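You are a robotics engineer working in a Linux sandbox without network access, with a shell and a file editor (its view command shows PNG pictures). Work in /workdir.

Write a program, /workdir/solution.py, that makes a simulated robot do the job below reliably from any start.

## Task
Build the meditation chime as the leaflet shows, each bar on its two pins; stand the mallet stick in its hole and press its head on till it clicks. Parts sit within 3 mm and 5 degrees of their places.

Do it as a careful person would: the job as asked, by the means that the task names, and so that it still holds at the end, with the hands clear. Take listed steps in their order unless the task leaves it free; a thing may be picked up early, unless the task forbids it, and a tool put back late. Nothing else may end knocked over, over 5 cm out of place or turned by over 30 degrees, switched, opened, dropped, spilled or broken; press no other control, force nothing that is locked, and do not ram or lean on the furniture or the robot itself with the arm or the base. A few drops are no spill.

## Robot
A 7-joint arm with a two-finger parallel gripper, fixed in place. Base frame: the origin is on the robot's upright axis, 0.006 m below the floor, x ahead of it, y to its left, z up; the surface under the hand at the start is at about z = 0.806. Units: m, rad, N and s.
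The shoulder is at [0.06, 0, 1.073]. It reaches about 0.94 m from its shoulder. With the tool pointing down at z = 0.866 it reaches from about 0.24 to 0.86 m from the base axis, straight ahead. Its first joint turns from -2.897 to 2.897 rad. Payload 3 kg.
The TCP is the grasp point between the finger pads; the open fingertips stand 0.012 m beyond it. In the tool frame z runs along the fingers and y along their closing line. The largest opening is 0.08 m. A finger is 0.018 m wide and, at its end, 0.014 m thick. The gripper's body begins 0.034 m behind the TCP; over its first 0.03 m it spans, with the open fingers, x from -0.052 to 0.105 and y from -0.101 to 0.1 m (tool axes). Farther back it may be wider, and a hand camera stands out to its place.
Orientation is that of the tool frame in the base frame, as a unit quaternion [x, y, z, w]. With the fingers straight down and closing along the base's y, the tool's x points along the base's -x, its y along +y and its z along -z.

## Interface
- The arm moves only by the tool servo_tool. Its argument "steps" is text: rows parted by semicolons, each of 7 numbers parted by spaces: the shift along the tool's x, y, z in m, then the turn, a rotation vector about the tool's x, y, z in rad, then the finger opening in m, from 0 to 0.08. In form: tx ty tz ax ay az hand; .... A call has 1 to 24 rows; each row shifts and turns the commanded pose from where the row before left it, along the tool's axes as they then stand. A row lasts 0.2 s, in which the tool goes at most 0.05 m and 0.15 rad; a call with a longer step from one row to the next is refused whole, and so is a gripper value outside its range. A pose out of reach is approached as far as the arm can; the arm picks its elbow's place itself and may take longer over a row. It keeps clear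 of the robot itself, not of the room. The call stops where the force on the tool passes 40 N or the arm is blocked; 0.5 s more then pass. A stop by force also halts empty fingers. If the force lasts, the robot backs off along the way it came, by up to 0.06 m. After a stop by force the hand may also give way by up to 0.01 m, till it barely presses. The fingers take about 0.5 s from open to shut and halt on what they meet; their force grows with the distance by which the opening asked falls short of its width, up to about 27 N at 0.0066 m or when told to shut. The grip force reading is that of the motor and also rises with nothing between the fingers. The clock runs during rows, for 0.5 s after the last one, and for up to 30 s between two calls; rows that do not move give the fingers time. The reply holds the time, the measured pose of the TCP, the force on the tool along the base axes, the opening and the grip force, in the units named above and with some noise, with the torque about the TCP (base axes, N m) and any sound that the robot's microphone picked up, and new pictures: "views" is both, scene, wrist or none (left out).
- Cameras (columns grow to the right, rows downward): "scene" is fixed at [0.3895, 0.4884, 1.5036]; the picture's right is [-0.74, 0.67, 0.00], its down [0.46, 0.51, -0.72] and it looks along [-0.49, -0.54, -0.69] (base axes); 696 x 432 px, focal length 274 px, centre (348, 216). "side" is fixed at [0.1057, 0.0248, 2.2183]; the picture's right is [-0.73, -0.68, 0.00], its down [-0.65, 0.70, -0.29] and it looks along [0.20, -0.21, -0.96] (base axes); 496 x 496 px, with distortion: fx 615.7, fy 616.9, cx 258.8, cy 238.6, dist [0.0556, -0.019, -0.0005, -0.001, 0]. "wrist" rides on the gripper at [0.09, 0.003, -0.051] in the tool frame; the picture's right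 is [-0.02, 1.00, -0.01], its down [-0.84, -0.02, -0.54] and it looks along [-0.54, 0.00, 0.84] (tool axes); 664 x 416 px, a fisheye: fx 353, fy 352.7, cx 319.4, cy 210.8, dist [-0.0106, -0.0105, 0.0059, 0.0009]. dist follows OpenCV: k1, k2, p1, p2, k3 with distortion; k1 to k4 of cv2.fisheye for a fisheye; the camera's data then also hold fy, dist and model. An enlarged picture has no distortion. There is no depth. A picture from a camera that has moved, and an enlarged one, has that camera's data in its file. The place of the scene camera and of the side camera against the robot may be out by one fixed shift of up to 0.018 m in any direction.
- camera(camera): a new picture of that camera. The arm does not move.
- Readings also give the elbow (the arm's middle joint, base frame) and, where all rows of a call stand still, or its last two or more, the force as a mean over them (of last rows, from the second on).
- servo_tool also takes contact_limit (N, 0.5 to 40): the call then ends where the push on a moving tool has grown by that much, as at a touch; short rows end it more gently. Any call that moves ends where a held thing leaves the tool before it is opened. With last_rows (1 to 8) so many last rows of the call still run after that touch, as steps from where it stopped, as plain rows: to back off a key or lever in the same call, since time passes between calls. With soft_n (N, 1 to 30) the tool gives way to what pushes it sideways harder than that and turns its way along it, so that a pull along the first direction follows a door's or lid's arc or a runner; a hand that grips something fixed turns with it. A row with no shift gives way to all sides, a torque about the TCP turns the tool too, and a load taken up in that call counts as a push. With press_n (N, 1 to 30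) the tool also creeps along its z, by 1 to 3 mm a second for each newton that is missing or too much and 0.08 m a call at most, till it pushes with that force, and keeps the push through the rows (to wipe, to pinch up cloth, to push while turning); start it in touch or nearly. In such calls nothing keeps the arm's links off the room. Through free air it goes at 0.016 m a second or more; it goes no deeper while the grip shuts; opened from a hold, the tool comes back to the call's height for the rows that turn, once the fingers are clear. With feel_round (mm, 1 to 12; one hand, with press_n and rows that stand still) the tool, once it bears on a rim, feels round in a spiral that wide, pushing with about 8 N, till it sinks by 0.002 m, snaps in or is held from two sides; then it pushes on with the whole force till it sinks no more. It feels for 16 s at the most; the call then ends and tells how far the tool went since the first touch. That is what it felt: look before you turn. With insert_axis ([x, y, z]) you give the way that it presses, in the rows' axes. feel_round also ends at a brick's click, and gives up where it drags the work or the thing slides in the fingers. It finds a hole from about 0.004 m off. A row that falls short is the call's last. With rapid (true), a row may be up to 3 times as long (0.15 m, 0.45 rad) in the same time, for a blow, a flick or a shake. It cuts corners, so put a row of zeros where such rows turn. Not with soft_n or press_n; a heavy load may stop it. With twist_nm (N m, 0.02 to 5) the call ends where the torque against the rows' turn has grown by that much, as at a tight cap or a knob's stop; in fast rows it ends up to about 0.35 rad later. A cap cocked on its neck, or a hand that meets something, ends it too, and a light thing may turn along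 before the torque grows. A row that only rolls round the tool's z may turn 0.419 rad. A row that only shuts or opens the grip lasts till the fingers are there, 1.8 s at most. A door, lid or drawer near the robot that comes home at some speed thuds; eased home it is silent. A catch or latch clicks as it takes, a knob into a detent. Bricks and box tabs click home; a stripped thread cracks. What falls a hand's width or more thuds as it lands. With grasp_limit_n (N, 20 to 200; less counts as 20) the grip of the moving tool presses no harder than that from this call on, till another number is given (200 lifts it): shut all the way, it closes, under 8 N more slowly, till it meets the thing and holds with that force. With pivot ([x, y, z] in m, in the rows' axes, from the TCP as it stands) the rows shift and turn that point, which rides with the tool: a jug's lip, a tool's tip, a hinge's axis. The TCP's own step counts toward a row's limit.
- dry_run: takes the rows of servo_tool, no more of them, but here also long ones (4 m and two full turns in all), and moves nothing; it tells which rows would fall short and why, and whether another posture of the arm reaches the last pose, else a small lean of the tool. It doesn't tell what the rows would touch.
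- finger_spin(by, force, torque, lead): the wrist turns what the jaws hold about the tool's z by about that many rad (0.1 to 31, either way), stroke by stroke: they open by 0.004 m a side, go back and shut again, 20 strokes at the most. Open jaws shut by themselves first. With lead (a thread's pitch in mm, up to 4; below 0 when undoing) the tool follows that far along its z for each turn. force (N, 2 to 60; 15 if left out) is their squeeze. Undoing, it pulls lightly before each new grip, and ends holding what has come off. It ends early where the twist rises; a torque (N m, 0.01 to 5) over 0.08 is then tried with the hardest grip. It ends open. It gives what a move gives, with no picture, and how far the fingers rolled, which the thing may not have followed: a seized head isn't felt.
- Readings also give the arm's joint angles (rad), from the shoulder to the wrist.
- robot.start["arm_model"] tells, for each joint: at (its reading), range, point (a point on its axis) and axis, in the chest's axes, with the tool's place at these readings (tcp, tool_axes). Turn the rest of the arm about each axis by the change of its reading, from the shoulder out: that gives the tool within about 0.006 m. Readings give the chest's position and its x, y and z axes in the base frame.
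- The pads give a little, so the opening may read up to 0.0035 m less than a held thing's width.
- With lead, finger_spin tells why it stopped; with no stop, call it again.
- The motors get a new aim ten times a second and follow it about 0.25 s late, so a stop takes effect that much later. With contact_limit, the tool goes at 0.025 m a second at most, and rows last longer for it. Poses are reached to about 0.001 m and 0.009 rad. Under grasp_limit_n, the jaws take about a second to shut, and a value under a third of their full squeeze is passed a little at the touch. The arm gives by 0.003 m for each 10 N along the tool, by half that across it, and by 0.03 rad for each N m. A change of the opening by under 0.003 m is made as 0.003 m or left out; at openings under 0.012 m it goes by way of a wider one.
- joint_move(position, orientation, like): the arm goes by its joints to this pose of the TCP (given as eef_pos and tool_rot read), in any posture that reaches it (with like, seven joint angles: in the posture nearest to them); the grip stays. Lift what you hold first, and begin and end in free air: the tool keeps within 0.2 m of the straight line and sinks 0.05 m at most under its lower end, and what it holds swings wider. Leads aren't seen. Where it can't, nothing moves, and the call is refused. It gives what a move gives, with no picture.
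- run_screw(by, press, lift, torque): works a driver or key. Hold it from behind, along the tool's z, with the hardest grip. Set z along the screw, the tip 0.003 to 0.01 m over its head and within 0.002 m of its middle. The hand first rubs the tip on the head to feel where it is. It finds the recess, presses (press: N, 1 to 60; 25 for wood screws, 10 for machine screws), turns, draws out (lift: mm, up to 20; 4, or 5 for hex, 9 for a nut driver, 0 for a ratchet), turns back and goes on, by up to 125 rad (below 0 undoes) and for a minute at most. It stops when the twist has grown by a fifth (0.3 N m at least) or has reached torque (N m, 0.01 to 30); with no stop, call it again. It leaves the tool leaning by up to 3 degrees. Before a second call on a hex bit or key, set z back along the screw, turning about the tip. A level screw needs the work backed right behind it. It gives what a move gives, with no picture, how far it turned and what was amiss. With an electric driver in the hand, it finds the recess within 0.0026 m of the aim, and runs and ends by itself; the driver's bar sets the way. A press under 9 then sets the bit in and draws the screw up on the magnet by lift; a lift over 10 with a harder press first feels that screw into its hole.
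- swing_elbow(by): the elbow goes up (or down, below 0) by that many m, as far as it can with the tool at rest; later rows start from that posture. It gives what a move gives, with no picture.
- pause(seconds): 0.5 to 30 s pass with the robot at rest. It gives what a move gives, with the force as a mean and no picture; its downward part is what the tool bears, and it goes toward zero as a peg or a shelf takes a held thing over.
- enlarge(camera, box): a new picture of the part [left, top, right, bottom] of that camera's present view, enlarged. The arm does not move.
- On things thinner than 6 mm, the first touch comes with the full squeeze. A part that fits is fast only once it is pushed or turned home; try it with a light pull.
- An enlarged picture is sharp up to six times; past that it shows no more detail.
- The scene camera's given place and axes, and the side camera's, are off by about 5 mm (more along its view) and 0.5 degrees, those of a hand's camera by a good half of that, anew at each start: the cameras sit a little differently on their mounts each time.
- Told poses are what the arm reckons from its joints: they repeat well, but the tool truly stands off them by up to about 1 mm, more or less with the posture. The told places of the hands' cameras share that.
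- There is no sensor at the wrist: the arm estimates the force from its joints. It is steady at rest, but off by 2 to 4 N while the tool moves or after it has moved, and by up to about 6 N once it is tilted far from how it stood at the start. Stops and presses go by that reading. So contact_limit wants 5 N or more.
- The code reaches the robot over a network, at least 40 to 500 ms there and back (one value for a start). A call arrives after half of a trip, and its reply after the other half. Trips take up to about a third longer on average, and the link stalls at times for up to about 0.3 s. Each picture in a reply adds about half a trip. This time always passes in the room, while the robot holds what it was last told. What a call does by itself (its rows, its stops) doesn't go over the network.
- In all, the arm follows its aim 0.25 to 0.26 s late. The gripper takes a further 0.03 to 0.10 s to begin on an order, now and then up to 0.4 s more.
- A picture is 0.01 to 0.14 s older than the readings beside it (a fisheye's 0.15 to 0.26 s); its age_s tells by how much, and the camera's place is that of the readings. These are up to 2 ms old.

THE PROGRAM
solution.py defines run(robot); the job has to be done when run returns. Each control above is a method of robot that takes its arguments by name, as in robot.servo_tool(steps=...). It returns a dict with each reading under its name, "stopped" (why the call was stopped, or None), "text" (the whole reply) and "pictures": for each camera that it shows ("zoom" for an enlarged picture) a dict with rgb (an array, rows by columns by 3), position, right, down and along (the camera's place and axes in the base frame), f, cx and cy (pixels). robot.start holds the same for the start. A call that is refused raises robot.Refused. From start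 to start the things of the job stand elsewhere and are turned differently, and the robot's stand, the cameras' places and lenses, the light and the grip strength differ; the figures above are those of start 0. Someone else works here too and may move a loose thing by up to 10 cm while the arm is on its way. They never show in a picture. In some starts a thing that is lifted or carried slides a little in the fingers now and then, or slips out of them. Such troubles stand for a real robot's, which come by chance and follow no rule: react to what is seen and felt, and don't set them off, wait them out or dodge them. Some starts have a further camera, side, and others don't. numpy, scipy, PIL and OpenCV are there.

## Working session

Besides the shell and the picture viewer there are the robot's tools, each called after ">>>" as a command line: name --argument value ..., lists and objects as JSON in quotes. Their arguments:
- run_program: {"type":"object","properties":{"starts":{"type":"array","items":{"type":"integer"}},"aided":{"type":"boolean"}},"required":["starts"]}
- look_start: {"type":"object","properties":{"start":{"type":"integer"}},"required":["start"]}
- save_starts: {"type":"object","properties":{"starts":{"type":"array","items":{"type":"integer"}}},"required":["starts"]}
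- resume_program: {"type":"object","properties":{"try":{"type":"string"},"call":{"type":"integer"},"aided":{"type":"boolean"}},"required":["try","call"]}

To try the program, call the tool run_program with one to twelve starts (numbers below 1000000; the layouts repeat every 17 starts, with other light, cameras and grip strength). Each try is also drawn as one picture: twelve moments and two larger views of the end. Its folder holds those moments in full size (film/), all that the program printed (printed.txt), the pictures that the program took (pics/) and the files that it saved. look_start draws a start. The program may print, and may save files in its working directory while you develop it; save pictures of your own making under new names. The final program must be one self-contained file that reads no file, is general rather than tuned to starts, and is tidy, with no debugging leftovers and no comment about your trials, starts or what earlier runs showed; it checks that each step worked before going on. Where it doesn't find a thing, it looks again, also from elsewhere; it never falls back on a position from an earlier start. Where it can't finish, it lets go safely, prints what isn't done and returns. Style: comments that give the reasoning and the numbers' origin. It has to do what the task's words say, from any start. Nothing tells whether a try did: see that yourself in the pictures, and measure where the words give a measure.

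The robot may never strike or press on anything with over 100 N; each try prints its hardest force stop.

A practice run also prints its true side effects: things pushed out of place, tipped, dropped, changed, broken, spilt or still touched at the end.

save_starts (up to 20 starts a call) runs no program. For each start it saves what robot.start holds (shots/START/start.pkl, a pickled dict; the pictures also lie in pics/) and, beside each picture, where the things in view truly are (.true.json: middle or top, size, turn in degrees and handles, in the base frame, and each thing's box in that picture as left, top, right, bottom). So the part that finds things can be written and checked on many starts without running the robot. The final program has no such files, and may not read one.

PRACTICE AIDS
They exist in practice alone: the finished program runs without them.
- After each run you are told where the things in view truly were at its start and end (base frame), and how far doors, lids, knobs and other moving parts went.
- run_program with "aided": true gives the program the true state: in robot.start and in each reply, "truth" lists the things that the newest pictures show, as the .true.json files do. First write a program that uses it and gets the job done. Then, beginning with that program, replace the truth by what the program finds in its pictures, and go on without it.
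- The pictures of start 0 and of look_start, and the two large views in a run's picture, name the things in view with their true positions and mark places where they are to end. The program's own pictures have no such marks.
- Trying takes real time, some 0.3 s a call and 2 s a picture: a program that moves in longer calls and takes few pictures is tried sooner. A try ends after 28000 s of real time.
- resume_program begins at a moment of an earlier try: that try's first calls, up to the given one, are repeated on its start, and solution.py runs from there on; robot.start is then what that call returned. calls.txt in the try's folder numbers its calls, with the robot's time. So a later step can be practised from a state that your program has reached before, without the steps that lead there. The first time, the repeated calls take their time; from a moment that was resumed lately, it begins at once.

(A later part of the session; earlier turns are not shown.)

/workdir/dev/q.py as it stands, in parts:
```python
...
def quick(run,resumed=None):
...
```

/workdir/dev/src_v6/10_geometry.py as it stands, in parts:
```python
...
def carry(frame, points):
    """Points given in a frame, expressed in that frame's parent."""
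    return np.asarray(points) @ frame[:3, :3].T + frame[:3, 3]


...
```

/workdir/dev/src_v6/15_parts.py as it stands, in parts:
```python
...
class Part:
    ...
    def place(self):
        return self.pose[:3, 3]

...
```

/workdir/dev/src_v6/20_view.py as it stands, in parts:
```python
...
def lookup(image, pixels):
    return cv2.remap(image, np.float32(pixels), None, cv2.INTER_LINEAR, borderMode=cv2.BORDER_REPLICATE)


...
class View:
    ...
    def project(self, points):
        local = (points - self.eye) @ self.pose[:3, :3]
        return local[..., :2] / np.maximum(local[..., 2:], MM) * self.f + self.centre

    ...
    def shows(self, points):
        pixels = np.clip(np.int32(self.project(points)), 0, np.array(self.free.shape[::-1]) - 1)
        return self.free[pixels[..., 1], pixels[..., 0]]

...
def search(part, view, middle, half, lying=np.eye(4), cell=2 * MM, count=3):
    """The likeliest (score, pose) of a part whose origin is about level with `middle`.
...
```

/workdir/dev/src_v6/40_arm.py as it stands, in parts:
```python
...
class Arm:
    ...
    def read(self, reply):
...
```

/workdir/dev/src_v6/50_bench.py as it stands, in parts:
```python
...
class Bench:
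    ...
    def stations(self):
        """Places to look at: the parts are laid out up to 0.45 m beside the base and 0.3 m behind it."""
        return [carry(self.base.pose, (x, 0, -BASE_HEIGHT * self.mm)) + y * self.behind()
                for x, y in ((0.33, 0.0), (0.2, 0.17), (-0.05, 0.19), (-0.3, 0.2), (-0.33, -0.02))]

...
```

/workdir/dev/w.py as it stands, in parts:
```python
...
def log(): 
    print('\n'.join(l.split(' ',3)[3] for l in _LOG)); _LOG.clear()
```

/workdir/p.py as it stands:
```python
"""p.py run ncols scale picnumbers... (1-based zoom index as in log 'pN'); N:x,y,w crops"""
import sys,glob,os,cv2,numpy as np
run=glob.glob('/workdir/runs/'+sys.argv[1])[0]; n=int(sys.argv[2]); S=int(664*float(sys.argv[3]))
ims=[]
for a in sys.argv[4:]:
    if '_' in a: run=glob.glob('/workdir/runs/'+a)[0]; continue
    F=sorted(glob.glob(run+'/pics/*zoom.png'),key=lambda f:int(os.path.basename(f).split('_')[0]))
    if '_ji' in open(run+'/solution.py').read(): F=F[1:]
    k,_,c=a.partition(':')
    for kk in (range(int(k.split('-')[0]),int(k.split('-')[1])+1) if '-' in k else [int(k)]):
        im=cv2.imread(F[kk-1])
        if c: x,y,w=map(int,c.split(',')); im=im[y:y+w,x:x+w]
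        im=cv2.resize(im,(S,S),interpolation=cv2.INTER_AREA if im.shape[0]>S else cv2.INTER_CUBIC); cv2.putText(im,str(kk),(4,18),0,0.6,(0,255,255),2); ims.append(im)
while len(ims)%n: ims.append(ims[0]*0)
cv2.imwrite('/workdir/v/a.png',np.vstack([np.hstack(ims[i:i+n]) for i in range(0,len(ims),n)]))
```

>>> run_program --starts '[300,301,303,306,309,311]'

```text
start 300: the program ran to its end; ended at 662 s after 405 calls; force stops 0; side effects: none; picture: runs/059_start300/film.png
truly, at the start (base frame, m): chime base middle [0.34, 0.432, 0.818], turned -44.0 degrees; pin bridge middle [0.462, 0.503, 0.818], turned 130.0 degrees; pin bridge middle [0.475, 0.549, 0.818], turned 133.0 degrees; chime bar middle [0.52, 0.195, 0.814], turned 112.0 degrees; chime bar middle [0.122, 0.62, 0.814], turned 152.0 degrees; chime bar middle [0.494, 0.236, 0.814], turned -57.0 degrees; chime bar middle [0.154, 0.58, 0.814], turned -43.0 degrees; chime bar middle [0.074, 0.638, 0.814], turned -34.0 degrees; chime bar middle [0.578, 0.062, 0.814], turned 129.0 degrees; chime bar middle [0.016, 0.671, 0.814], turned -3.0 degrees; chime bar middle [0.539, 0.12, 0.814], turned -72.0 degrees; mallet stick middle [0.598, 0.396, 0.876], turned 14.0 degrees; mallet head middle [0.316, 0.821, 0.806], turned -34.0 degrees; bar board middle [0.537, 0.149, 0.802], turned -59.0 degrees; add key middle [0.656, 0.266, 0.852], slid to -0.0 (shut 0.0, open 0.002); start key middle [0.676, 0.231, 0.852], slid to -0.0 (shut 0.0, open 0.002)
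truly, at the end (base frame, m): chime base middle [0.34, 0.432, 0.818], turned -44.0 degrees; pin bridge middle [0.306, 0.415, 0.847], turned 139.0 degrees; pin bridge middle [0.355, 0.466, 0.847], turned 133.0 degrees; chime bar middle [0.245, 0.524, 0.854], turned 136.0 degrees; chime bar middle [0.269, 0.499, 0.854], turned 136.0 degrees; chime bar middle [0.293, 0.476, 0.854], turned -44.0 degrees; chime bar middle [0.318, 0.452, 0.854], turned -44.0 degrees; chime bar middle [0.342, 0.428, 0.854], turned -44.0 degrees; chime bar middle [0.367, 0.405, 0.854], turned 136.0 degrees; chime bar middle [0.391, 0.382, 0.854], turned -44.0 degrees; chime bar middle [0.416, 0.358, 0.854], turned -43.0 degrees; mallet stick middle [0.444, 0.332, 0.879], turned 26.0 degrees; mallet head middle [0.444, 0.332, 0.955], turned -73.0 degrees; add key middle [0.656, 0.266, 0.852], slid to -0.0 (shut 0.0, open 0.002); bridge board middle [0.479, 0.53, 0.807], turned -49.0 degrees; mat spray trigger middle [0.762, 0.438, 0.974], turned to -0.0 degrees (shut 0.0, open 20.0)
truly, parts that move: add key slides from 0 (shut) to 2 (open) mm: -0 at the start, -0 to -0 on the way, -0 at the end; start key slides from 0 (shut) to 2 (open) mm: -0 at the start, -0 to -0 on the way, -0 at the end; clear key slides from 0 (shut) to 2 (open) mm: -0 at the start, -0 to -0 on the way, -0 at the end; middle bench drawer slides from 0 (shut) to 360 (open) mm: 39.5 at the start, 39.5 to 39.5 on the way, 39.5 at the end; mat spray trigger turns from 0 (shut) to 20 (open) degrees: -0 at the start, -0 to -0 on the way, -0 at the end
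The chime is built, and the mallet stands in its hole with its head on.

start 301: the program ran to its end; ended at 659 s after 409 calls; force stops 0; side effects: none; picture: runs/059_start301/film.png
truly, at the start (base frame, m): chime base middle [0.427, 0.402, 0.814], turned -33.0 degrees; pin bridge middle [0.555, 0.533, 0.815], turned 131.0 degrees; pin bridge middle [0.572, 0.576, 0.815], turned 127.0 degrees; chime bar middle [0.253, 0.56, 0.811], turned -47.0 degrees; chime bar middle [0.193, 0.595, 0.811], turned 146.0 degrees; chime bar middle [0.147, 0.683, 0.811], turned 141.0 degrees; chime bar middle [0.631, 0.156, 0.811], turned -69.0 degrees; chime bar middle [0.699, 0.068, 0.811], turned -55.0 degrees; chime bar middle [0.597, 0.209, 0.811], turned -38.0 degrees; chime bar middle [0.673, 0.133, 0.811], turned -68.0 degrees; chime bar middle [0.165, 0.638, 0.811], turned 132.0 degrees; mallet stick middle [0.698, 0.397, 0.871], turned 146.0 degrees; mallet head middle [0.562, 0.423, 0.802], turned -91.0 degrees; bar board middle [0.185, 0.616, 0.799], turned -48.0 degrees
truly, at the end (base frame, m): chime base middle [0.427, 0.402, 0.814], turned -33.0 degrees; pin bridge middle [0.398, 0.38, 0.843], turned 150.0 degrees; pin bridge middle [0.435, 0.438, 0.843], turned 143.0 degrees; chime bar middle [0.32, 0.472, 0.849], turned -33.0 degrees; chime bar middle [0.348, 0.454, 0.849], turned 147.0 degrees; chime bar middle [0.375, 0.435, 0.849], turned 147.0 degrees; chime bar middle [0.402, 0.418, 0.849], turned -33.0 degrees; chime bar middle [0.43, 0.4, 0.849], turned -33.0 degrees; chime bar middle [0.458, 0.383, 0.849], turned -33.0 degrees; chime bar middle [0.485, 0.363, 0.849], turned -33.0 degrees; chime bar middle [0.512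, 0.346, 0.849], turned 147.0 degrees; mallet stick middle [0.544, 0.326, 0.874], turned 142.0 degrees; mallet head middle [0.544, 0.326, 0.947], turned -96.0 degrees; bridge board middle [0.574, 0.545, 0.804], turned -47.0 degrees; add key middle [0.781, 0.266, 0.849], slid to -0.0 (shut 0.0, open 0.002); bar board middle [0.658, 0.133, 0.799], turned -55.0 degrees
truly, parts that move: middle bench drawer slides from 0 (shut) to 360 (open) mm: 41.4 at the start, 41.4 to 41.4 on the way, 41.4 at the end; add key slides from 0 (shut) to 2 (open) mm: -0 at the start, -0 to -0 on the way, -0 at the end; start key slides from 0 (shut) to 2 (open) mm: -0 at the start, -0 to -0 on the way, -0 at the end; clear key slides from 0 (shut) to 2 (open) mm: -0 at the start, -0 to -0 on the way, -0 at the end; mat spray trigger turns from 0 (shut) to 20 (open) degrees: -0 at the start, -0 to -0 on the way, -0 at the end
The chime is built, and the mallet stands in its hole with its head on.

start 303: the program ran to its end; ended at 1758 s after 769 calls; force stops 0; side effects: none; picture: runs/059_start303/film.png
truly, at the start (base frame, m): chime base middle [0.511, 0.171, 0.815], turned -96.0 degrees; pin bridge middle [0.62, 0.143, 0.815], turned 95.0 degrees; pin bridge middle [0.666, 0.189, 0.815], turned 95.0 degrees; chime bar middle [0.422, 0.471, 0.811], turned 88.0 degrees; chime bar middle [0.518, -0.146, 0.811], turned -79.0 degrees; chime bar middle [0.484, -0.242, 0.811], turned 82.0 degrees; chime bar middle [0.405, 0.392, 0.811], turned -86.0 degrees; chime bar middle [0.433, 0.601, 0.811], turned -96.0 degrees; chime bar middle [0.519, -0.084, 0.811], turned 87.0 degrees; chime bar middle [0.438, 0.527, 0.811], turned -117.0 degrees; chime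 bar middle [0.519, -0.201, 0.811], turned 95.0 degrees; mallet stick middle [0.658, 0.005, 0.871], turned 8.0 degrees; mallet head middle [0.672, 0.487, 0.803], turned -44.0 degrees; bar board middle [0.423, 0.5, 0.799], turned -92.0 degrees
truly, at the end (base frame, m): chime base middle [0.511, 0.171, 0.815], turned -96.0 degrees; pin bridge middle [0.479, 0.187, 0.843], turned 87.0 degrees; pin bridge middle [0.547, 0.18, 0.843], turned 81.0 degrees; chime bar middle [0.524, 0.297, 0.85], turned 84.0 degrees; chime bar middle [0.521, 0.265, 0.85], turned -96.0 degrees; chime bar middle [0.517, 0.232, 0.85], turned 84.0 degrees; chime bar middle [0.514, 0.2, 0.85], turned -96.0 degrees; chime bar middle [0.511, 0.166, 0.85], turned -95.0 degrees; chime bar middle [0.508, 0.135, 0.85], turned 85.0 degrees; chime bar middle [0.504, 0.102, 0.85], turned -96.0 degrees; chime bar middle [0.501, 0.07, 0.85], turned 84.0 degrees; mallet stick middle [0.497, 0.033, 0.874], turned 2.0 degrees; mallet head middle [0.497, 0.033, 0.947], turned -81.0 degrees; bridge board middle [0.67, 0.188, 0.805], turned -87.0 degrees; bar board middle [0.519, -0.159, 0.799], turned -103.0 degrees; add key middle [0.687, -0.165, 0.85], slid to -0.0 (shut 0.0, open 0.002)
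truly, parts that move: add key slides from 0 (shut) to 2 (open) mm: -0 at the start, -0 to -0 on the way, -0 at the end; middle bench drawer slides from 0 (shut) to 360 (open) mm: 0 at the start, 0 to 0 on the way, 0 at the end; start key slides from 0 (shut) to 2 (open) mm: -0 at the start, -0 to -0 on the way, -0 at the end; clear key slides from 0 (shut) to 2 (open) mm: -0 at the start, -0 to -0 on the way, -0 at the end; mat spray trigger turns from 0 (shut) to 20 (open) degrees: -0 at the start, -0 to -0 on the way, -0 at the end
The chime is built, and the mallet stands in its hole with its head on.

start 306: the program ran to its end; ended at 725 s after 415 calls; force stops 0; side effects: none; picture: runs/059_start306/film.png
truly, at the start (base frame, m): chime base middle [0.324, -0.213, 0.829], turned -134.0 degrees; pin bridge middle [0.457, -0.353, 0.829], turned 43.0 degrees; pin bridge middle [0.477, -0.394, 0.829], turned 46.0 degrees; chime bar middle [0.121, -0.442, 0.828], turned 53.0 degrees; chime bar middle [0.618, 0.123, 0.828], turned -133.0 degrees; chime bar middle [0.562, 0.009, 0.828], turned 41.0 degrees; chime bar middle [0.186, -0.41, 0.828], turned 75.0 degrees; chime bar middle [0.039, -0.541, 0.828], turned -141.0 degrees; chime bar middle [0.097, -0.491, 0.828], turned -136.0 degrees; chime bar middle [0.588, 0.029, 0.828], turned -141.0 degrees; chime bar middle [0.513, -0.062, 0.828], turned 54.0 degrees; mallet stick middle [0.355, -0.484, 0.885], turned -35.0 degrees; mallet head middle [0.636, -0.144, 0.817], turned -89.0 degrees; bridge board middle [0.48, -0.365, 0.819], turned -136.0 degrees; bar board middle [0.572, 0.019, 0.815], turned -120.0 degrees; chime leaflet middle [0.652, -0.482, 0.938], turned -125.0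 degrees
truly, at the end (base frame, m): chime base middle [0.324, -0.213, 0.829], turned -134.0 degrees; pin bridge middle [0.309, -0.181, 0.857], turned 49.0 degrees; pin bridge middle [0.358, -0.228, 0.857], turned 43.0 degrees; chime bar middle [0.412, -0.121, 0.864], turned 46.0 degrees; chime bar middle [0.39, -0.145, 0.864], turned -134.0 degrees; chime bar middle [0.367, -0.168, 0.864], turned 46.0 degrees; chime bar middle [0.345, -0.193, 0.864], turned 46.0 degrees; chime bar middle [0.321, -0.216, 0.864], turned -134.0 degrees; chime bar middle [0.3, -0.24, 0.864], turned 46.0 degrees; chime bar middle [0.277, -0.264, 0.864], turned -134.0 degrees; chime bar middle [0.254, -0.287, 0.864], turned 46.0 degrees; mallet stick middle [0.228, -0.314, 0.888], turned -26.0 degrees; mallet head middle [0.228, -0.314, 0.961], turned -128.0 degrees; bar board middle [0.111, -0.473, 0.815], turned -130.0 degrees; bridge board middle [0.481, -0.365, 0.819], turned -136.0 degrees; add key middle [0.247, -0.614, 0.864], slid to -0.0 (shut 0.0, open 0.002)
truly, parts that move: middle bench drawer slides from 0 (shut) to 360 (open) mm: 0 at the start, 0 to 0 on the way, 0 at the end; add key slides from 0 (shut) to 2 (open) mm: -0 at the start, -0 to -0 on the way, -0 at the end; start key slides from 0 (shut) to 2 (open) mm: -0 at the start, -0 to -0 on the way, -0 at the end; clear key slides from 0 (shut) to 2 (open) mm: -0 at the start, -0 to -0 on the way, -0 at the end
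The chime is built, and the mallet stands in its hole with its head on.

start 309: the program ran to its end; ended at 693 s after 416 calls; force stops 0; side effects: none; picture: runs/059_start309/film.png
truly, at the start (base frame, m): chime base middle [0.338, 0.478, 0.815], turned -50.0 degrees; pin bridge middle [0.466, 0.57, 0.815], turned -50.0 degrees; pin bridge middle [0.485, 0.666, 0.815], turned 136.0 degrees; chime bar middle [0.138, 0.69, 0.812], turned 127.0 degrees; chime bar middle [0.535, 0.237, 0.812], turned 147.0 degrees; chime bar middle [0.616, 0.13, 0.812], turned -55.0 degrees; chime bar middle [0.017, 0.753, 0.812], turned 146.0 degrees; chime bar middle [0.146, 0.649, 0.812], turned 131.0 degrees; chime bar middle [0.578, 0.179, 0.812], turned 124.0 degrees; chime bar middle [0.478, 0.245, 0.812], turned 132.0 degrees; chime bar middle [0.088, 0.729, 0.812], turned -30.0 degrees; mallet stick middle [0.581, 0.476, 0.872], turned 121.0 degrees; mallet head middle [0.462, 0.491, 0.803], turned -71.0 degrees; bar board middle [0.092, 0.711, 0.8], turned -41.0 degrees
truly, at the end (base frame, m): chime base middle [0.338, 0.478, 0.815], turned -50.0 degrees; pin bridge middle [0.303, 0.465, 0.844], turned -47.0 degrees; pin bridge middle [0.356, 0.51, 0.844], turned 127.0 degrees; chime bar middle [0.256, 0.576, 0.85], turned 130.0 degrees; chime bar middle [0.276, 0.551, 0.85], turned 131.0 degrees; chime bar middle [0.297, 0.526, 0.85], turned -49.0 degrees; chime bar middle [0.319, 0.501, 0.85], turned 130.0 degrees; chime bar middle [0.339, 0.475, 0.85], turned 130.0 degrees; chime bar middle [0.361, 0.45, 0.85], turned 131.0 degrees; chime bar middle [0.383, 0.425, 0.85], turned 131.0 degrees; chime bar middle [0.404, 0.399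, 0.85], turned -49.0 degrees; mallet stick middle [0.429, 0.371, 0.875], turned 128.0 degrees; mallet head middle [0.429, 0.371, 0.948], turned -62.0 degrees; bar board middle [0.55, 0.206, 0.8], turned -40.0 degrees; add key middle [0.691, 0.318, 0.85], slid to -0.0 (shut 0.0, open 0.002); bridge board middle [0.471, 0.611, 0.805], turned -50.0 degrees
truly, parts that move: middle bench drawer slides from 0 (shut) to 360 (open) mm: 0 at the start, 0 to 0 on the way, 0 at the end; add key slides from 0 (shut) to 2 (open) mm: -0 at the start, -0 to -0 on the way, -0 at the end; start key slides from 0 (shut) to 2 (open) mm: -0 at the start, -0 to -0 on the way, -0 at the end; mat spray trigger turns from 0 (shut) to 20 (open) degrees: -0 at the start, -0 to -0 on the way, -0 at the end; clear key slides from 0 (shut) to 2 (open) mm: -0 at the start, -0 to -0 on the way, -0 at the end
The chime is built, and the mallet stands in its hole with its head on.

start 311: the program ran to its end; ended at 1833 s after 1163 calls; force stops 0; side effects: none; picture: runs/059_start311/film.png
truly, at the start (base frame, m): chime base middle [0.411, 0.385, 0.82], turned -45.0 degrees; pin bridge middle [0.518, 0.459, 0.821], turned 131.0 degrees; pin bridge middle [0.554, 0.522, 0.821], turned 130.0 degrees; chime bar middle [0.169, 0.593, 0.816], turned 132.0 degrees; chime bar middle [0.08, 0.692, 0.816], turned 136.0 degrees; chime bar middle [0.595, 0.173, 0.816], turned 134.0 degrees; chime bar middle [0.678, 0.061, 0.816], turned -47.0 degrees; chime bar middle [0.554, 0.212, 0.816], turned 151.0 degrees; chime bar middle [0.64, 0.124, 0.816], turned 145.0 degrees; chime bar middle [0.206, 0.543, 0.816], turned 131.0 degrees; chime bar middle [0.147, 0.655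, 0.816], turned -65.0 degrees; mallet stick middle [0.637, 0.351, 0.879], turned 18.0 degrees; mallet head middle [0.427, 0.801, 0.808], turned 95.0 degrees; bar board middle [0.155, 0.621, 0.804], turned -49.0 degrees
truly, at the end (base frame, m): chime base middle [0.411, 0.385, 0.82], turned -45.0 degrees; pin bridge middle [0.377, 0.369, 0.85], turned 139.0 degrees; pin bridge middle [0.428, 0.42, 0.85], turned 132.0 degrees; chime bar middle [0.317, 0.478, 0.857], turned 135.0 degrees; chime bar middle [0.08, 0.692, 0.816], turned 136.0 degrees; chime bar middle [0.34, 0.454, 0.865], turned 135.0 degrees; chime bar middle [0.678, 0.061, 0.816], turned -47.0 degrees; chime bar middle [0.554, 0.212, 0.816], turned 151.0 degrees; chime bar middle [0.64, 0.124, 0.816], turned 145.0 degrees; chime bar middle [0.206, 0.543, 0.816], turned 131.0 degrees; chime bar middle [0.147, 0.655, 0.816], turned -65.0 degrees; mallet stick middle [0.639, 0.35, 0.879], turned 18.0 degrees; mallet head middle [0.427, 0.801, 0.808], turned 95.0 degrees; bridge board middle [0.547, 0.491, 0.81], turned -51.0 degrees; bar board middle [0.155, 0.621, 0.804], turned -49.0 degrees; chime leaflet middle [0.659, 0.661, 0.928], turned -46.0 degrees
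truly, parts that move: middle bench drawer slides from 0 (shut) to 360 (open) mm: 0 at the start, 0 to 0 on the way, 0 at the end; add key slides from 0 (shut) to 2 (open) mm: -0 at the start, -0 to -0 on the way, -0 at the end; start key slides from 0 (shut) to 2 (open) mm: -0 at the start, -0 to -0 on the way, -0 at the end; mat spray trigger turns from 0 (shut) to 20 (open) degrees: -0 at the start, -0 to -0 on the way, -0 at the end
Stopped: the orange bar couldn't be fitted. Not in place: orange bar, yellow bar, green bar, teal bar, blue bar, purple bar, white bar, stick, head.
```

```bash
cd /workdir; ./T 059 | cut -c1-600; grep -E "spotted|agree" runs/059_start311/log.txt | head -24 | cut -c1-150; grep -E "   (orange|yellow|red) bar" runs/059_start311/log.txt | head -20 | cut -c1-130
```

```text
#059_start300
p31 bridge: !p33:bridge isn't bri+ g7 L =0.4
p113 review: =0.5
#059_start301
p31 bridge: !p33:bridge isn't bri+ g15 L =0.3
p113 review: =1.1
#059_start303
p25 bridge: g12 L L =0.7
p81 white: g2 !p83:white bar slipped whi+ !p90:hand's way !p94:hand's way !p98:hand's way g28 !p102:white bar slipped whi? whi+ g28 !p109:fingers missed white bar !p111:white bar isn't whi? whi? whi? whi+ slidep120 g16 !p124:white bar slipped whi? whi+ g38 layp131 g2 layp136 g2 layp141 g2 layp146 g2 layp151 g2 layp156 g2 layp161 g2 layp166 g2 !p171:white bar slipped whi? whi+ g2 L =1.4
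p203 review: =0.9
#059_start306 >p6:{'out of reach, approached as far as arm c >p6:{'out of reach, approached as far as arm c red+ ora+ yel+ gre+ tea+ blu+ pur+ whi+ bri+ bri+ sti+ hea+
p54 green: g2 L =3.1 =0.9
p107 review: =0.8
#059_start309
p25 bridge: g2 L L =0.7
p39 red: slidep40 g9 L =0.9
p109 review: =0.5
p111 orange: =0.5
#059_start311
p43 orange: g6 L =2.6 =7.7 slidep51 =2.3 =10.1 g21 !p56:orange bar slipped ora? ora+ =4.0 =8.9 slidep62 =2.7 =9.7 g6 L+ layp86 g17 L+ layp108 g17 !p113:orange bar slipped ora? ora+ !p118:orange bar isn't ora? ora+ g13 L+ layp142 g10 L =5.9 =9.4 slidep153 =3.5 =6.5 g7 L+ layp177 !p181:orange bar isn't ora? ora+ !p186:orange bar isn't ora? ora+ g12 L+ layp210 g7 L+ layp232 g12 L+ layp254 g16 L+ layp
c5 p2 t9 agree 1 size 999.20 level 800.00 mount [-0.0 -0.0 0.0 0.0 -0.2 -0.1] base [414.5 384.4 836.0]
c7 p3 t14 agree 2 size 1005.66 level 797.64 mount [2.6 -2.8 -0.9 -1.4 -0.7 -3.2] base [411.6 385.2 833.8]
c9 p4 t17 agree 3 size 1010.43 level 796.31 mount [3.1 -2.9 -1.8 -0.4 -2.7 -2.4] base [411.7 385.0 832.7]
c11 p5 t21 agree 4 size 1010.61 level 797.08 mount [3.3 -1.9 -2.9 1.2 -2.8 0.3] base [411.7 385.1 833.5]
c13 p6 t24 agree 5 size 1006.67 level 797.20 mount [3.3 -1.6 -1.5 1.4 -3.3 0.4] base [411.9 385.0 833.4]
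c15 p7 t28 agree 6 size 1006.42 level 797.42 mount [3.3 -1.8 -1.6 0.9 -3.2 0.8] base [411.9 385.1 833.7]
c17 p8 t32 agree 7 size 1006.61 level 797.29 mount [3.1 -2.0 -1.6 0.6 -2.6 1.0] base [411.8 385.0 833.5]
c19 p9 t35 agree 8 size 1007.06 level 797.33 mount [3.1 -2.0 -1.8 0.3 -2.5 1.7] base [411.8 385.0 833.6]
c21 p10 t39 agree 9 size 1007.06 level 797.33 mount [3.1 -2.0 -1.8 0.1 -2.5 1.7] base [411.8 385.0 833.6]
c58 p25 t84 spotted red bar 1.36 
c58 p25 t84 spotted orange bar 1.28 
c58 p25 t84 spotted yellow bar 1.00 False
c58 p25 t84 spotted green bar 1.38 
c58 p25 t84 spotted teal bar 1.39 
c58 p25 t84 spotted blue bar 1.38 
c58 p25 t84 spotted purple bar 1.37 
c58 p25 t84 spotted white bar 1.40 
c58 p25 t84 spotted bridge 1.27 
c58 p25 t84 spotted bridge 1.26 
c58 p25 t84 spotted stick 1.72 
c58 p25 t84 spotted head 1.34 
c196 p59 t319 spotted orange bar 1.25 False
c196 p59 t319 spotted orange bar 1.16 
c424 p116 t667 spotted orange bar 1.25 False
c58 p25 t84     red bar 0.73 0.99 [-321.0 -22.1 -18.2] [0.1 2.3 9.7]
c58 p25 t84     orange bar 0.68 0.94 [282.6 -17.0 -30.9] [-0.3 -0.1 10.0]
c58 p25 t84     orange bar 0.68 0.79 [281.0 -20.0 -19.2] [0.6 -0.1 10.0]
c58 p25 t84     orange bar 0.56 0.74 [279.1 -24.3 -13.9] [-0.7 -0.3 10.0]
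c58 p25 t84     orange bar 0.56 0.71 [280.9 -26.2 -15.2] [-0.0 -0.6 10.0]
c58 p25 t84     orange bar 0.55 0.43 [280.2 -14.9 -4.8] [0.3 -0.5 10.0]
c196 p59 t319     orange bar 0.72 0.80 [-101.1 2.3 25.6] [0.8 1.2 9.9]
c196 p59 t319     orange bar 0.68 0.80 [-101.4 2.2 25.7] [0.8 1.9 9.8]
c196 p59 t319     orange bar 0.60 0.79 [-101.4 2.2 25.6] [0.8 1.9 9.8]
c196 p59 t319     orange bar 0.58 0.81 [-101.1 2.3 25.5] [0.8 1.6 9.8]
c196 p59 t319     orange bar 0.57 0.80 [-101.2 2.3 25.4] [0.9 1.6 9.8]
c196 p59 t319     orange bar 0.57 0.81 [-101.2 2.3 25.4] [0.9 1.6 9.8]
c196 p59 t319     orange bar 0.50 0.39 [20.1 24.1 18.6] [1.2 9.0 4.2]
c196 p59 t319     orange bar 0.50 0.77 [4.6 19.0 19.4] [-0.0 8.9 -4.6]
c424 p116 t667     orange bar 0.68 0.72 [-32.3 158.5 -17.4] [-0.1 1.7 9.9]
c424 p116 t667     orange bar 0.57 0.67 [-30.5 167.5 -19.4] [1.4 1.8 9.7]
c424 p116 t667     orange bar 0.56 0.47 [-23.5 191.0 -18.5] [0.6 1.8 9.8]
c424 p116 t667     orange bar 0.70 0.00 [-32.2 167.0 -27.9] [0.0 0.0 10.0]
c424 p116 t667     orange bar 0.68 0.75 [-32.9 170.5 -33.7] [-0.3 1.5 9.9]
c424 p116 t667     orange bar 0.63 0.88 [-20.9 -23.2 8.2] [-0.0 10.0 -0.7]
```

```bash
cd /workdir && python3 p.py 059_start311 4 0.45 11 14 20 23 44 45 47 50; cat src/15_parts.py
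```

```text
# ---------------------------------------------------------------------------
# Models. Lengths are in mm, measured in enlarged pictures of the kit and scaled to a
# pin pitch of 34 mm. All parts of a kit share one size factor, found anew in each run.
# ---------------------------------------------------------------------------

PITCH = 34.0
FIRST_PIN = -132.3                          # along the base, from its middle
DOWELS = ((-115.3, 41.4), (88.7, 29.8))     # one bridge's pair; the other's is mirrored
STICK_HOLE, HOLE_DEPTH = 144.6, 24.3
BASE_HEIGHT, DOWEL_HEIGHT = 36.0, 12.4
BRIDGE_HEIGHT, FELT_HEIGHT, PIN_HEIGHT = 17.7, 2.0, 16.2
BAR_THICKNESS = 7.9
STICK_LENGTH, SHAFT_RADIUS, SLEEVE_LENGTH, SLEEVE_RADIUS = 149.7, 4.03, 54.3, 5.5
HEAD_RADIUS, HEAD_FLAT = 14.0, 10.3         # the flat with the socket, below the centre
FLAT_RADIUS, SOCKET_RADIUS, SOCKET_DEPTH = 9.5, 4.2, 13.0
BOARD_HEIGHT, RAIL_HEIGHT = 8.0, 17.0       # what the loose parts lie on, over the bench

# The leaflet's order, longest bar first. A paint is a hue, its play (both in degrees)
# and a least saturation; it only guides the search, the length tells the bars apart.
BAR_PAINTS = {"red": (2, 16, 0.4), "orange": (27, 12, 0.62), "yellow": (52, 12, 0.6),
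              "green": (120, 35, 0.3), "teal": (182, 24, 0.3), "blue": (228, 22, 0.35),
              "purple": (283, 28, 0.3), "white": "white"}
HEAD_PAINT = (338, 34, 0.25)


class Part:
    """A rigid thing: convex solids, and flat outlines (marks) that face along its z."""

    def __init__(self, name, solids, marks=(), paint=None, turns=2):
        self.name, self.paint = name, paint
        self.turns = turns      # in how many turns about its z it looks alike; 0: in all
        self.drawing = ([np.vstack(solid) for solid in solids], [np.array(m, float) for m in marks])
        self.tint = np.eye(3)   # how contrasts in red, green and blue count for its edges
        self.core = (1, 1, 1)   # takes a point of a round part's skin to its axis or centre
        self.hem = -np.inf      # the outline below this height isn't used
        self.pose = None
        self.resize(1.0)

    def resize(self, size):
        self.solids, self.marks = ([p * size * MM for p in shapes] for shapes in self.drawing)
        self.planes = [np.unique(ConvexHull(s).equations.round(7), axis=0) for s in self.solids]
        self.corners = np.vstack(self.solids)
        body = self.solids[0] if self.turns else self.corners
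        self.centre, self.extent = (body.min(axis=0) + body.max(axis=0)) / 2, np.ptp(body, axis=0)

    @property
    def place(self):
        return self.pose[:3, 3]

    @property
    def middle(self):
        return carry(self.pose, self.centre)

    @property
    def top(self):
        """The point over its middle that is level with the highest edge there."""
        return self.middle + UP * (abs(self.pose[2, 1:3]) @ self.extent[1:] / 2)

    @property
    def bottom(self):
        return carry(self.pose, self.corners)[:, 2].min()

    def turned(self, turn):
        """Its pose after a turn about its middle."""
        return self.pose @ pose(self.centre, turn) @ pose(-self.centre)

    def distance(self, points, at=None):
        """How far the points are outside the part at least, here or at another pose; negative inside."""
        local = carry(inverse(self.pose if at is None else at), points)
        result = np.maximum(local - self.corners.max(axis=0), self.corners.min(axis=0) - local).max(axis=1)
        near = result < 25 * MM
        result[near] = np.min([(local[near] @ p[:, :3].T + p[:, 3]).max(axis=1) for p in self.planes], axis=0)
        return result

    def hides(self, points, eye):
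        """Which of the points lie behind the part, seen from the eye."""
        points, eye = carry(inverse(self.pose), points), carry(inverse(self.pose), eye)
        rays = unit(points - eye)
        hidden = np.zeros(len(points), bool)
        for solid, planes in zip(self.solids, self.planes):
            middle = solid.mean(axis=0)
            passes = np.linalg.norm(np.cross(rays, middle - eye), axis=1)
            near = np.flatnonzero(passes < np.linalg.norm(solid - middle, axis=1).max())
            # Shrunk by 0.05 mm, a solid doesn't hide its own outline.
            outside = points[near] @ planes[:, :3].T + planes[:, 3] + 0.05 * MM
            slope = (eye - points[near]) @ planes[:, :3].T + 1e-15
            crossing = -outside / slope
            enters = np.where(slope < 0, crossing, 0).max(axis=1, initial=0)
            hidden[near] |= enters < np.where(slope > 0, crossing, 1).min(axis=1, initial=1)
        return hidden

    def outline(self, eye):
        """Points and tangents along the silhouettes and marks, and each point's shape number."""
        eye = carry(inverse(self.pose), eye)
        loops = [mark for mark in self.marks if eye[2] > mark[0, 2]]
        for solid in self.solids:
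            sight = unit(solid.mean(axis=0) - eye)
            across = np.linalg.svd(sight[None])[2][1]
            across = np.array([across, np.cross(sight, across)])
            flat = (solid - eye) @ across.T / ((solid - eye) @ sight)[:, None]
            loops.append(solid[cv2.convexHull(np.float32(flat * 1000), returnPoints=False).ravel()])
        points, tangents, shapes = [], [], []
        for number, loop in enumerate(loops):
            sides = np.roll(loop, -1, axis=0) - loop
            lengths = np.linalg.norm(np.cross(sides, unit(loop - eye)), axis=1)
            ends = np.cumsum(lengths)
            # The limits keep a small hole from being outvoted by a long edge.
            count = int(np.clip(ends[-1] / (1.2 * MM), 24, 140))
            along = (np.arange(count) + 0.5) * ends[-1] / count
            side = np.searchsorted(ends, along)
            points.append(loop[side] + sides[side] * (1 - (ends[side] - along) / lengths[side])[:, None])
            tangents.append(unit(sides[side]))
            shapes.append(np.full(count, number))
        return (carry(self.pose, np.vstack(points)), np.vstack(tangents) @ self.pose[:3, :3].T,
                np.concatenate(shapes))

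    def skin(self):
        """Points over the part's surface, some 3 mm apart, for clearance checks."""
        points = []
        for solid in self.solids:
            if len(solid) == 8:
                low, high = solid.min(axis=0), solid.max(axis=0)
                grid = np.stack(np.meshgrid(*(np.linspace(a, b, int((b - a) / (3 * MM)) + 2)
                                              for a, b in zip(low, high))), -1).reshape(-1, 3)
                points.append(grid[np.any((grid == low) | (grid == high), axis=1)])
            else:
                rings = solid[::2].reshape(-1, 12, 3)
                for lower, upper in zip(rings, rings[1:]):
                    points.extend(np.linspace(lower, upper, int((upper - lower)[0, 2] / (3 * MM)) + 2))
        return carry(self.pose, np.vstack(points))


def ring(x, y, z, radius, count=24):
    angles = np.linspace(0, 2 * np.pi, count, endpoint=False)
    return np.column_stack([x + radius * np.cos(angles), y + radius * np.sin(angles), np.full(count, z)])


def rod(x, y, *levels):
    """A round solid from (height, radius) pairs."""
    return [ring(x, y, z, radius) for z, radius in levels]


def plate(x0, x1, y0, y1, z):
    return np.array([(x0, y0, z), (x1, y0, z), (x1, y1, z), (x0, y1, z)], float)


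def block(length, width, height):
    """Top and bottom of a box whose top's middle is the origin."""
    return [plate(-length / 2, length / 2, -width / 2, width / 2, z) for z in (0, -height)]


def make_base():
    body = block(329, 123.1, 34)
    dowels = [rod(x, side * y, (0, 3), (5, 3), (10.6, 3), (DOWEL_HEIGHT, 1.95))
              for x, y in DOWELS for side in (-1, 1)]
    black_wedge = [(-133.5, -20, 0), (106.8, -8, 0), (106.8, 8, 0), (-133.5, 20, 0)]
    return Part("base", [body] + dowels, [black_wedge, ring(STICK_HOLE, 0, 0, 5.95)], turns=1)


def make_bridge():
    body = block(271.6, 18.05, BRIDGE_HEIGHT)
    # A bridge runs 3.3 degrees askew on the base, so its own pitch is a little longer.
    pitch = PITCH * 1.0016
    pins = (np.arange(8) - 3.5) * pitch
    solids = [body] + [rod(x, 0, (0, 6.8), (FELT_HEIGHT, 6.8)) for x in pins]
    solids += [rod(x, 0, (FELT_HEIGHT, 1.9), (8, 1.9), (14.7, 1.9), (PIN_HEIGHT, 0.95)) for x in pins]
    return Part("bridge", solids, [ring(side * 3 * pitch, 0, 0, 3.47) for side in (-1, 1)])


def make_bar(number, colour):
    length = 153.4 - 6.97 * number
    # The holes are at the nodes of the bar's first mode, 0.224 of its length from the ends.
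    holes = [ring(side * 0.2765 * length, 0, 0, 3.03) for side in (-1, 1)]
    return Part(colour + " bar", [block(length, 20, BAR_THICKNESS)], holes, BAR_PAINTS[colour])


def make_stick():
    """The origin is the middle of the top end."""
    foot, joint = -STICK_LENGTH, SLEEVE_LENGTH - STICK_LENGTH
    shaft = rod(0, 0, (joint, SHAFT_RADIUS), (joint / 2, SHAFT_RADIUS), (-1.9, SHAFT_RADIUS), (0, 2.85))
    sleeve = rod(0, 0, (foot, 4), (foot + 2, SLEEVE_RADIUS), (joint - 5, SLEEVE_RADIUS), (joint, SHAFT_RADIUS))
    stick = Part("stick", [shaft, sleeve], turns=0)
    stick.core = (0, 0, 1)
    stick.tint = 1.5 * np.eye(3)            # the shaft hardly stands out from the bench
    stick.hem = (30 - STICK_LENGTH) * MM    # the foot is in its holder, or black on the dark base
    return stick


def make_head():
    """The origin is the ball's centre."""
    latitudes = np.linspace(-np.arcsin(HEAD_FLAT / HEAD_RADIUS), 1.5, 14)
    levels = zip(HEAD_RADIUS * np.sin(latitudes), HEAD_RADIUS * np.cos(latitudes))
    head = Part("head", [rod(0, 0, *levels)], paint=HEAD_PAINT, turns=0)
    head.core = (0, 0, 0)
    # The ball is as bright as the wood and ringed by its shadow: only its pinkness outlines it.
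    pink = unit(np.array([1.0, -2.0, 1.0]))
    head.tint = 0.3 * np.eye(3) + 2 * np.outer(pink, pink)
    return head


def make_hand(opening, tool, fingers=True, body=True):
    """The gripper in the tool frame, from the description and from pictures of it."""
    solids = []
    for side in (-1, 1) * fingers:
        def level(half_width, inner, outer, z):
            pad = opening / 2 / MM
            return plate(-half_width, half_width, side * (pad + inner), side * (pad + outer), z)
        solids += [[level(9, 0, 14.3, 12), level(9, 0, 14.3, -6)],
                   [level(10, 8, 15.5, -6), level(11, 11, 26, -23), level(11, 11, 26, -34)]]
    if body:
        solids += [[plate(-20, 20, -101, 101, -34), plate(-29, 29, -103, 103, -108)],
                   [plate(-53, -25, -50, 50, -46), plate(-53, -25, -50, 50, -84)],
                   [plate(76, 110, -17, 17, -48), plate(25, 110, -17, 17, -98)],
                   [plate(-48, 48, -90, 90, -108), plate(-70, 70, -90, 90, -260)]]
    hand = Part("hand", solids)
    hand.pose = tool
    return hand


def make_forearm():
    """From the wrist toward the elbow; it bulges to the arm's left."""
    return Part("forearm", [[plate(-half, half, -58, 130, z) for half, z in ((22, -52), (52, -22), (60, 300))]])
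```

View /workdir/v/a.png

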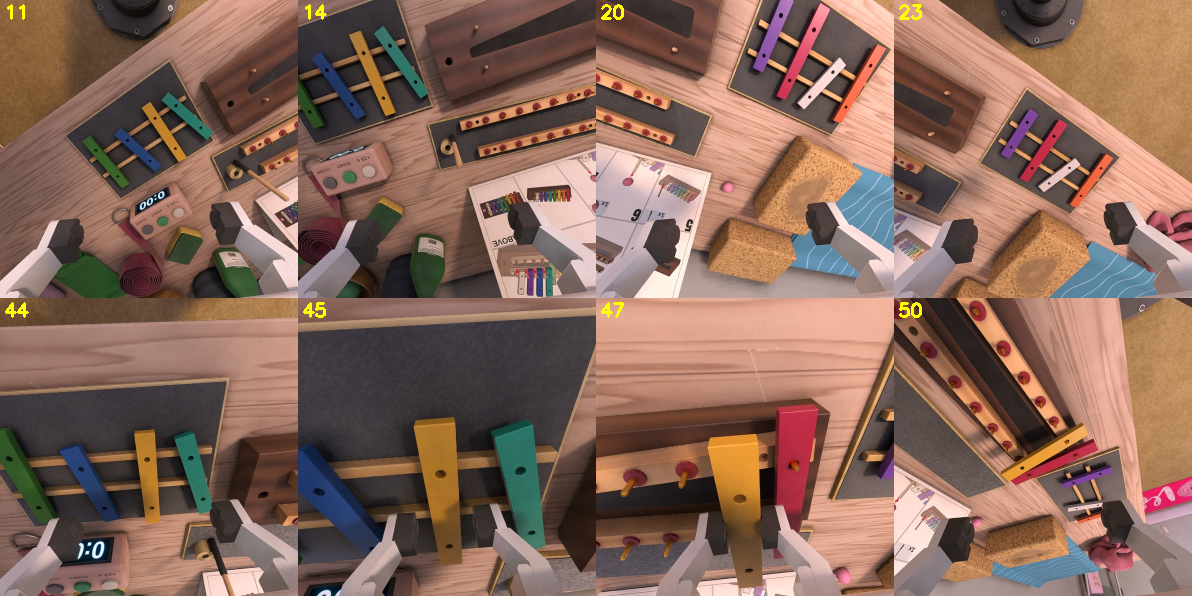

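```bash
cd /workdir; ls runs/059_start311 shots | head -60 | tr '\n' ' '; ls v/q_* | wc -l; cat dev/replay.py | head -40; cat dev/w.py | head -30
```

```text
runs/059_start311: calls.pkl calls.txt film film.png log.txt pics printed.txt solution.py  shots: 0 1 10 102 103 104 105 108 109 11 110 112 113 114 116 12 13 14 15 16 2 204 208 209 213 215 217 218 219 220 3 4 5 6 7 8 9 36
"""usage: exec this after setting RUN (folder) and SRC (program). Gives Replay robot + helpers."""
import json,glob,sys,time,os,pickle
os.environ['REPLAY']='1'
import numpy as np, cv2
np.set_printoptions(precision=2,suppress=True,linewidth=170)
class End(BaseException): pass
class Replay:
    class Refused(Exception): pass
    def __init__(s,run,stop=10**9):
        s.start,s.C=pickle.load(open(run+'/calls.pkl','rb')); s.F=sorted(glob.glob(run+'/pics/*zoom.png'),key=lambda f:int(os.path.basename(f).split('_')[0])); s.i=s.k=0; s.stop=stop
        if '_ji' in open(run+'/solution.py').read(): s.F=s.F[1:]
    def __getattr__(s,name):
        def call(**kw):
            if s.i>=min(len(s.C),s.stop): raise End('end')
            n,k,r=s.C[s.i]; s.i+=1
            if n!=name: raise End(f'diverged at {s.i}: {n} vs {name}')
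            if isinstance(r,str): raise s.Refused(r)
            if 'zoom' in r['pictures']: r['pictures']['zoom']['rgb']=cv2.imread(s.F[s.k])[...,::-1].copy(); s.k+=1
            return r
        return call
"""world(run) -> Job (current source) with the saved state, and its views (1-based)"""
exec(open('/workdir/dev/replay.py').read())
for f in sorted(glob.glob('/workdir/src/[0-9]*.py'))+['/workdir/dev/hook.py']: exec(compile(open(f).read(),f,'exec'))
def world(run):
    d=pickle.load(open(f'/workdir/v/{run}.pkl','rb')); j=Job(Replay('/workdir/runs/'+run))
    j.resize(d['mm']/MM); j.level=d['level']; j.clutter=d['clutter']; j.boards=d.get('boards',j.boards); j.camera.mount_error=d['mount_error']
    for p,q in zip(j.parts,d['poses']): p.pose=q
    V=[None]
    for x in d['V']:
        v=View(x,d['mount_error'],make_hand(x['gap'],x['tool'])); v.__dict__.update({k:x.get(k) for k in ('tool','gap','poses','in_hand','truth','built','held')}); V.append(v)
    return j,V
def at(j,v):
    for p,q in zip(j.parts,v.poses): p.pose=q
    _STATE['truth_all']=v.truth
    if v.built: j.built=[j.parts[k] for k in v.built]; j.held=v.held and j.parts[v.held]; j.in_hand=v.in_hand; j.arm.tool=j.arm.aim=v.tool; j.arm.gap=v.gap
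def draw(view,parts,others=(),box=None,S=460):
    im=view.rgb[...,::-1].copy(); x,y,w=box or (0,0,len(im)); im=cv2.resize(im[y:y+w,x:x+w],(S,S),interpolation=cv2.INTER_CUBIC if w<S else cv2.INTER_AREA)
    for p in parts:
        if p.pose is None: continue
        P,T,_=visible_outline([p],view,[o for o in (*parts,*others) if o is not p and o.pose is not None])
        if not len(P): continue
        P=carry(p.pose,P); ww=nearest_edges(view,P,T@p.pose[:3,:3].T,0.4*MM,p.tint)[2]
        for q,k in zip((view.project(P)+.5-(x,y))*S/w-.5,ww): cv2.circle(im,(int(q[0]*16),int(q[1]*16)),12,(0,255,0) if k>0.25 else (255,0,255),-1,cv2.LINE_AA,4)
    return im
def sheet(ims,n,out='/workdir/v/a.png'):
    while len(ims)%n: ims.append(ims[0]*0)
    cv2.imwrite(out,np.vstack([np.hstack(ims[i:i+n]) for i in range(0,len(ims),n)]))
def log(): 
    print('\n'.join(l.split(' ',3)[3] for l in _LOG)); _LOG.clear()
```

```bash
cd /workdir && cat > dev/hue.py <<'E'
exec(open('/workdir/dev/q.py').read())
import re
def looks_of(run):
    j,view=quick(run); L=open(f'/workdir/runs/{run}/log.txt').read()
    b=int(re.search(r'p(\d+) \S+ spotted',L)[1]); a=int(re.search(r'p(\d+) \S+ after press',L)[1]); out=[]
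    for n in range(a+1,b+1,3):
        V=[view(n+k) for k in range(3)]; st=j.stations()
        out.append((st[len(out)] if b-a==15 else min(st,key=lambda s:np.linalg.norm(V[0].project(s)-(332,250))),V))
    return j,out
RUNS=sorted(f[len('/workdir/v/q_'):-4] for f in glob.glob('/workdir/v/q_*.pkl'))
if __name__=='__main__' and sys.argv[0].endswith('hue.py'):
  for run in RUNS:
    try: j,looks=looks_of(run)
    except Exception as e: print(run,'skip'); continue
    row=[]
    for p in (*j.bars,j.head):
        if p.pose is None: row.append('   -   '); continue
        pts=carry(p.pose,np.array([(x,y,0) for x in(-.02,0,.02) for y in(-.003,.003)])*(.15 if p is j.head else 1))
        H=[cv2.cvtColor(np.float32(lookup(V[0].rgb,V[0].project(pts)[None]).mean(1,keepdims=True)/255),cv2.COLOR_RGB2HSV)[0,0] for s,V in looks if V[0].shows(pts).all()]
        H=np.array(H); c=0 if p.paint=='white' else p.paint[0]; H[:,0]=(H[:,0]-c+180)%360-180+c; m=np.median(H,0)
        row.append(f'{m[0]:4.0f}/{m[1]*100:2.0f}')
    z=[(b.place[2]-j.level-24.9*j.mm)*1000 for b in j.bars if b.pose is not None]
    print(run[9:].rjust(3),*row,f'{min(z):.0f} {max(z):.0f}')
E
(for s in 300 301 303; do python3 -c "exec(open('dev/q.py').read()); quick('059_start$s')"; done >/dev/null &  for s in 306 309 311; do python3 -c "exec(open('dev/q.py').read()); quick('059_start$s')"; done >/dev/null; wait); python3 dev/hue.py
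```

```text
  0    6/73   26/66   47/66  117/45  185/64  227/60  284/45   31/ 8  357/40 -1 1
  1   10/72   28/78   50/58  121/40  191/56  230/54  287/46   18/15  353/38 -2 1
 11    8/73   27/70   49/77  116/39  177/51  225/65  285/42   49/ 9  352/47 -5 -3
  5    8/67   30/78   53/74  135/54  194/70  228/68  273/45   18/ 3  342/37 -6 -2
  3    1/65   24/73   47/73  114/47  176/55  222/62  275/48  -37/ 2  352/41 -6 -2
  6    7/73   28/84   48/88  117/57  179/63  224/67  284/49   42/17  345/48 -5 -1
 10    7/64   28/86   50/65  126/44  191/72  227/66  279/48   23/ 9  340/38 -3 -1
  7   -7/74   14/69   37/58  113/54  175/63  222/71  281/45  -22/ 9  354/40 -6 -1
  8    2/63   24/77   51/69  118/50  177/60  222/61  271/50   54/ 4  344/38 -4 -3
 12    1/68   26/68   52/67  124/50  186/69  225/66  271/56   -1/ 1  344/37 -7 -2
 14   10/65   29/84   49/78  125/41  187/60  228/59  287/44   32/16  351/40 -7 -1
  2   -1/69   23/73   46/64  116/55  184/59  228/50  271/58  -85/ 2  350/42 -6 -2
  9   12/84   33/76   56/86  125/59  183/64  224/56  279/53   90/ 9  355/37 -10 -2
 22    2/71   25/83   47/90  114/65  172/70  221/70  278/42   58/13  356/42 -5 -2
 26    4/77   25/75   46/85  112/61  175/63  221/54  284/53   47/11  357/40 -5 -2
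 30   -7/70   17/71   40/71  107/53  167/62  219/60  275/51   26/14  342/42 -12 -2
 32    7/67   28/76   50/64  129/44  190/64  228/59  275/49    9/ 5  343/41 -7 -2
 33   -7/77   19/80   42/87  111/69  173/71  219/73  270/59   25/10  336/42 -5 -1
 38    8/81   28/88   50/80  126/49  190/72  228/63  268/63  -58/ 3  342/36 -14 -2
102   11/76   28/74   48/68  129/44  199/64  231/61  287/44   16/10  360/43 -4 1
103   11/74   30/81   55/65  120/48  183/61  225/57  282/44   51/11  350/40 -6 -3
104    2/73   22/69   46/75  135/56  201/73  232/66  269/67 -102/16  320/39 -8 -2
105    3/75   23/84   43/85  107/59  164/62  219/58  293/45   40/23  363/48 -8 -1
108    4/65   33/71   52/75  123/54  182/68  222/68  266/51  110/ 5  345/34 -3 -1
109   11/73   27/69   49/62  118/38  178/53  226/54  299/33   44/14  347/40 -5 -1
110   -6/69   20/83   43/82  119/51  181/70  224/67  270/61  -28/ 8  339/40 -5 -3
112   10/68   29/82   50/70  125/45  192/69  229/64  281/43   32/ 9  353/40 -4 -1
113   -1/70   25/78   48/83  115/51  170/67  219/69  272/49   83/10  365/35 -10 -3
114    8/74   27/75   48/78  118/48  186/65  227/58  283/52   46/11  360/44 -5 -2
116    9/66   28/85   46/80  115/40  185/56  229/57  292/43   29/19  353/37 -6 -1
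204   -9/67   23/63   51/66  117/57  174/75  217/75  264/51  139/ 6  338/32 -8 1
209    4/69   23/78   43/78  121/47  191/63  229/65  281/51   -6/12  351/47 -6 -2
213   -4/64   22/62   46/66  114/52  169/54  218/50  268/50   50/ 7  353/39 -7 -2
215    7/71   25/66   50/72  135/40  195/54  229/68  274/48 -100/ 5  337/41 -6 -4
217    3/72   25/82   44/75  127/44  193/62  231/59  280/56  -33/10  336/43 -5 -2
218   -3/52   22/68   46/66  122/37  177/56  221/62  273/45   33/ 6  348/41 -7 -1
300    8/78   28/81   49/83  127/41  191/64  228/70  276/53  -26/ 3  340/41 -13 -2
301   11/69   31/85   53/84  137/52  196/74  230/62  274/56   40/ 6  339/44 -4 -1
303    9/83   28/98   49/98  128/52  186/77  227/68  281/59   37/18  350/47 -8 -1
306    6/67   29/61   55/60  124/49  184/67  223/64  270/45  102/ 4  345/36 -9 0
309    6/67   27/77   51/74  121/46  180/59  223/62  275/48   70/ 7  351/43 -7 -2
311  -11/70   35/77    -     102/60  169/62  221/66  282/46    6/17  345/44 -16 -2
```

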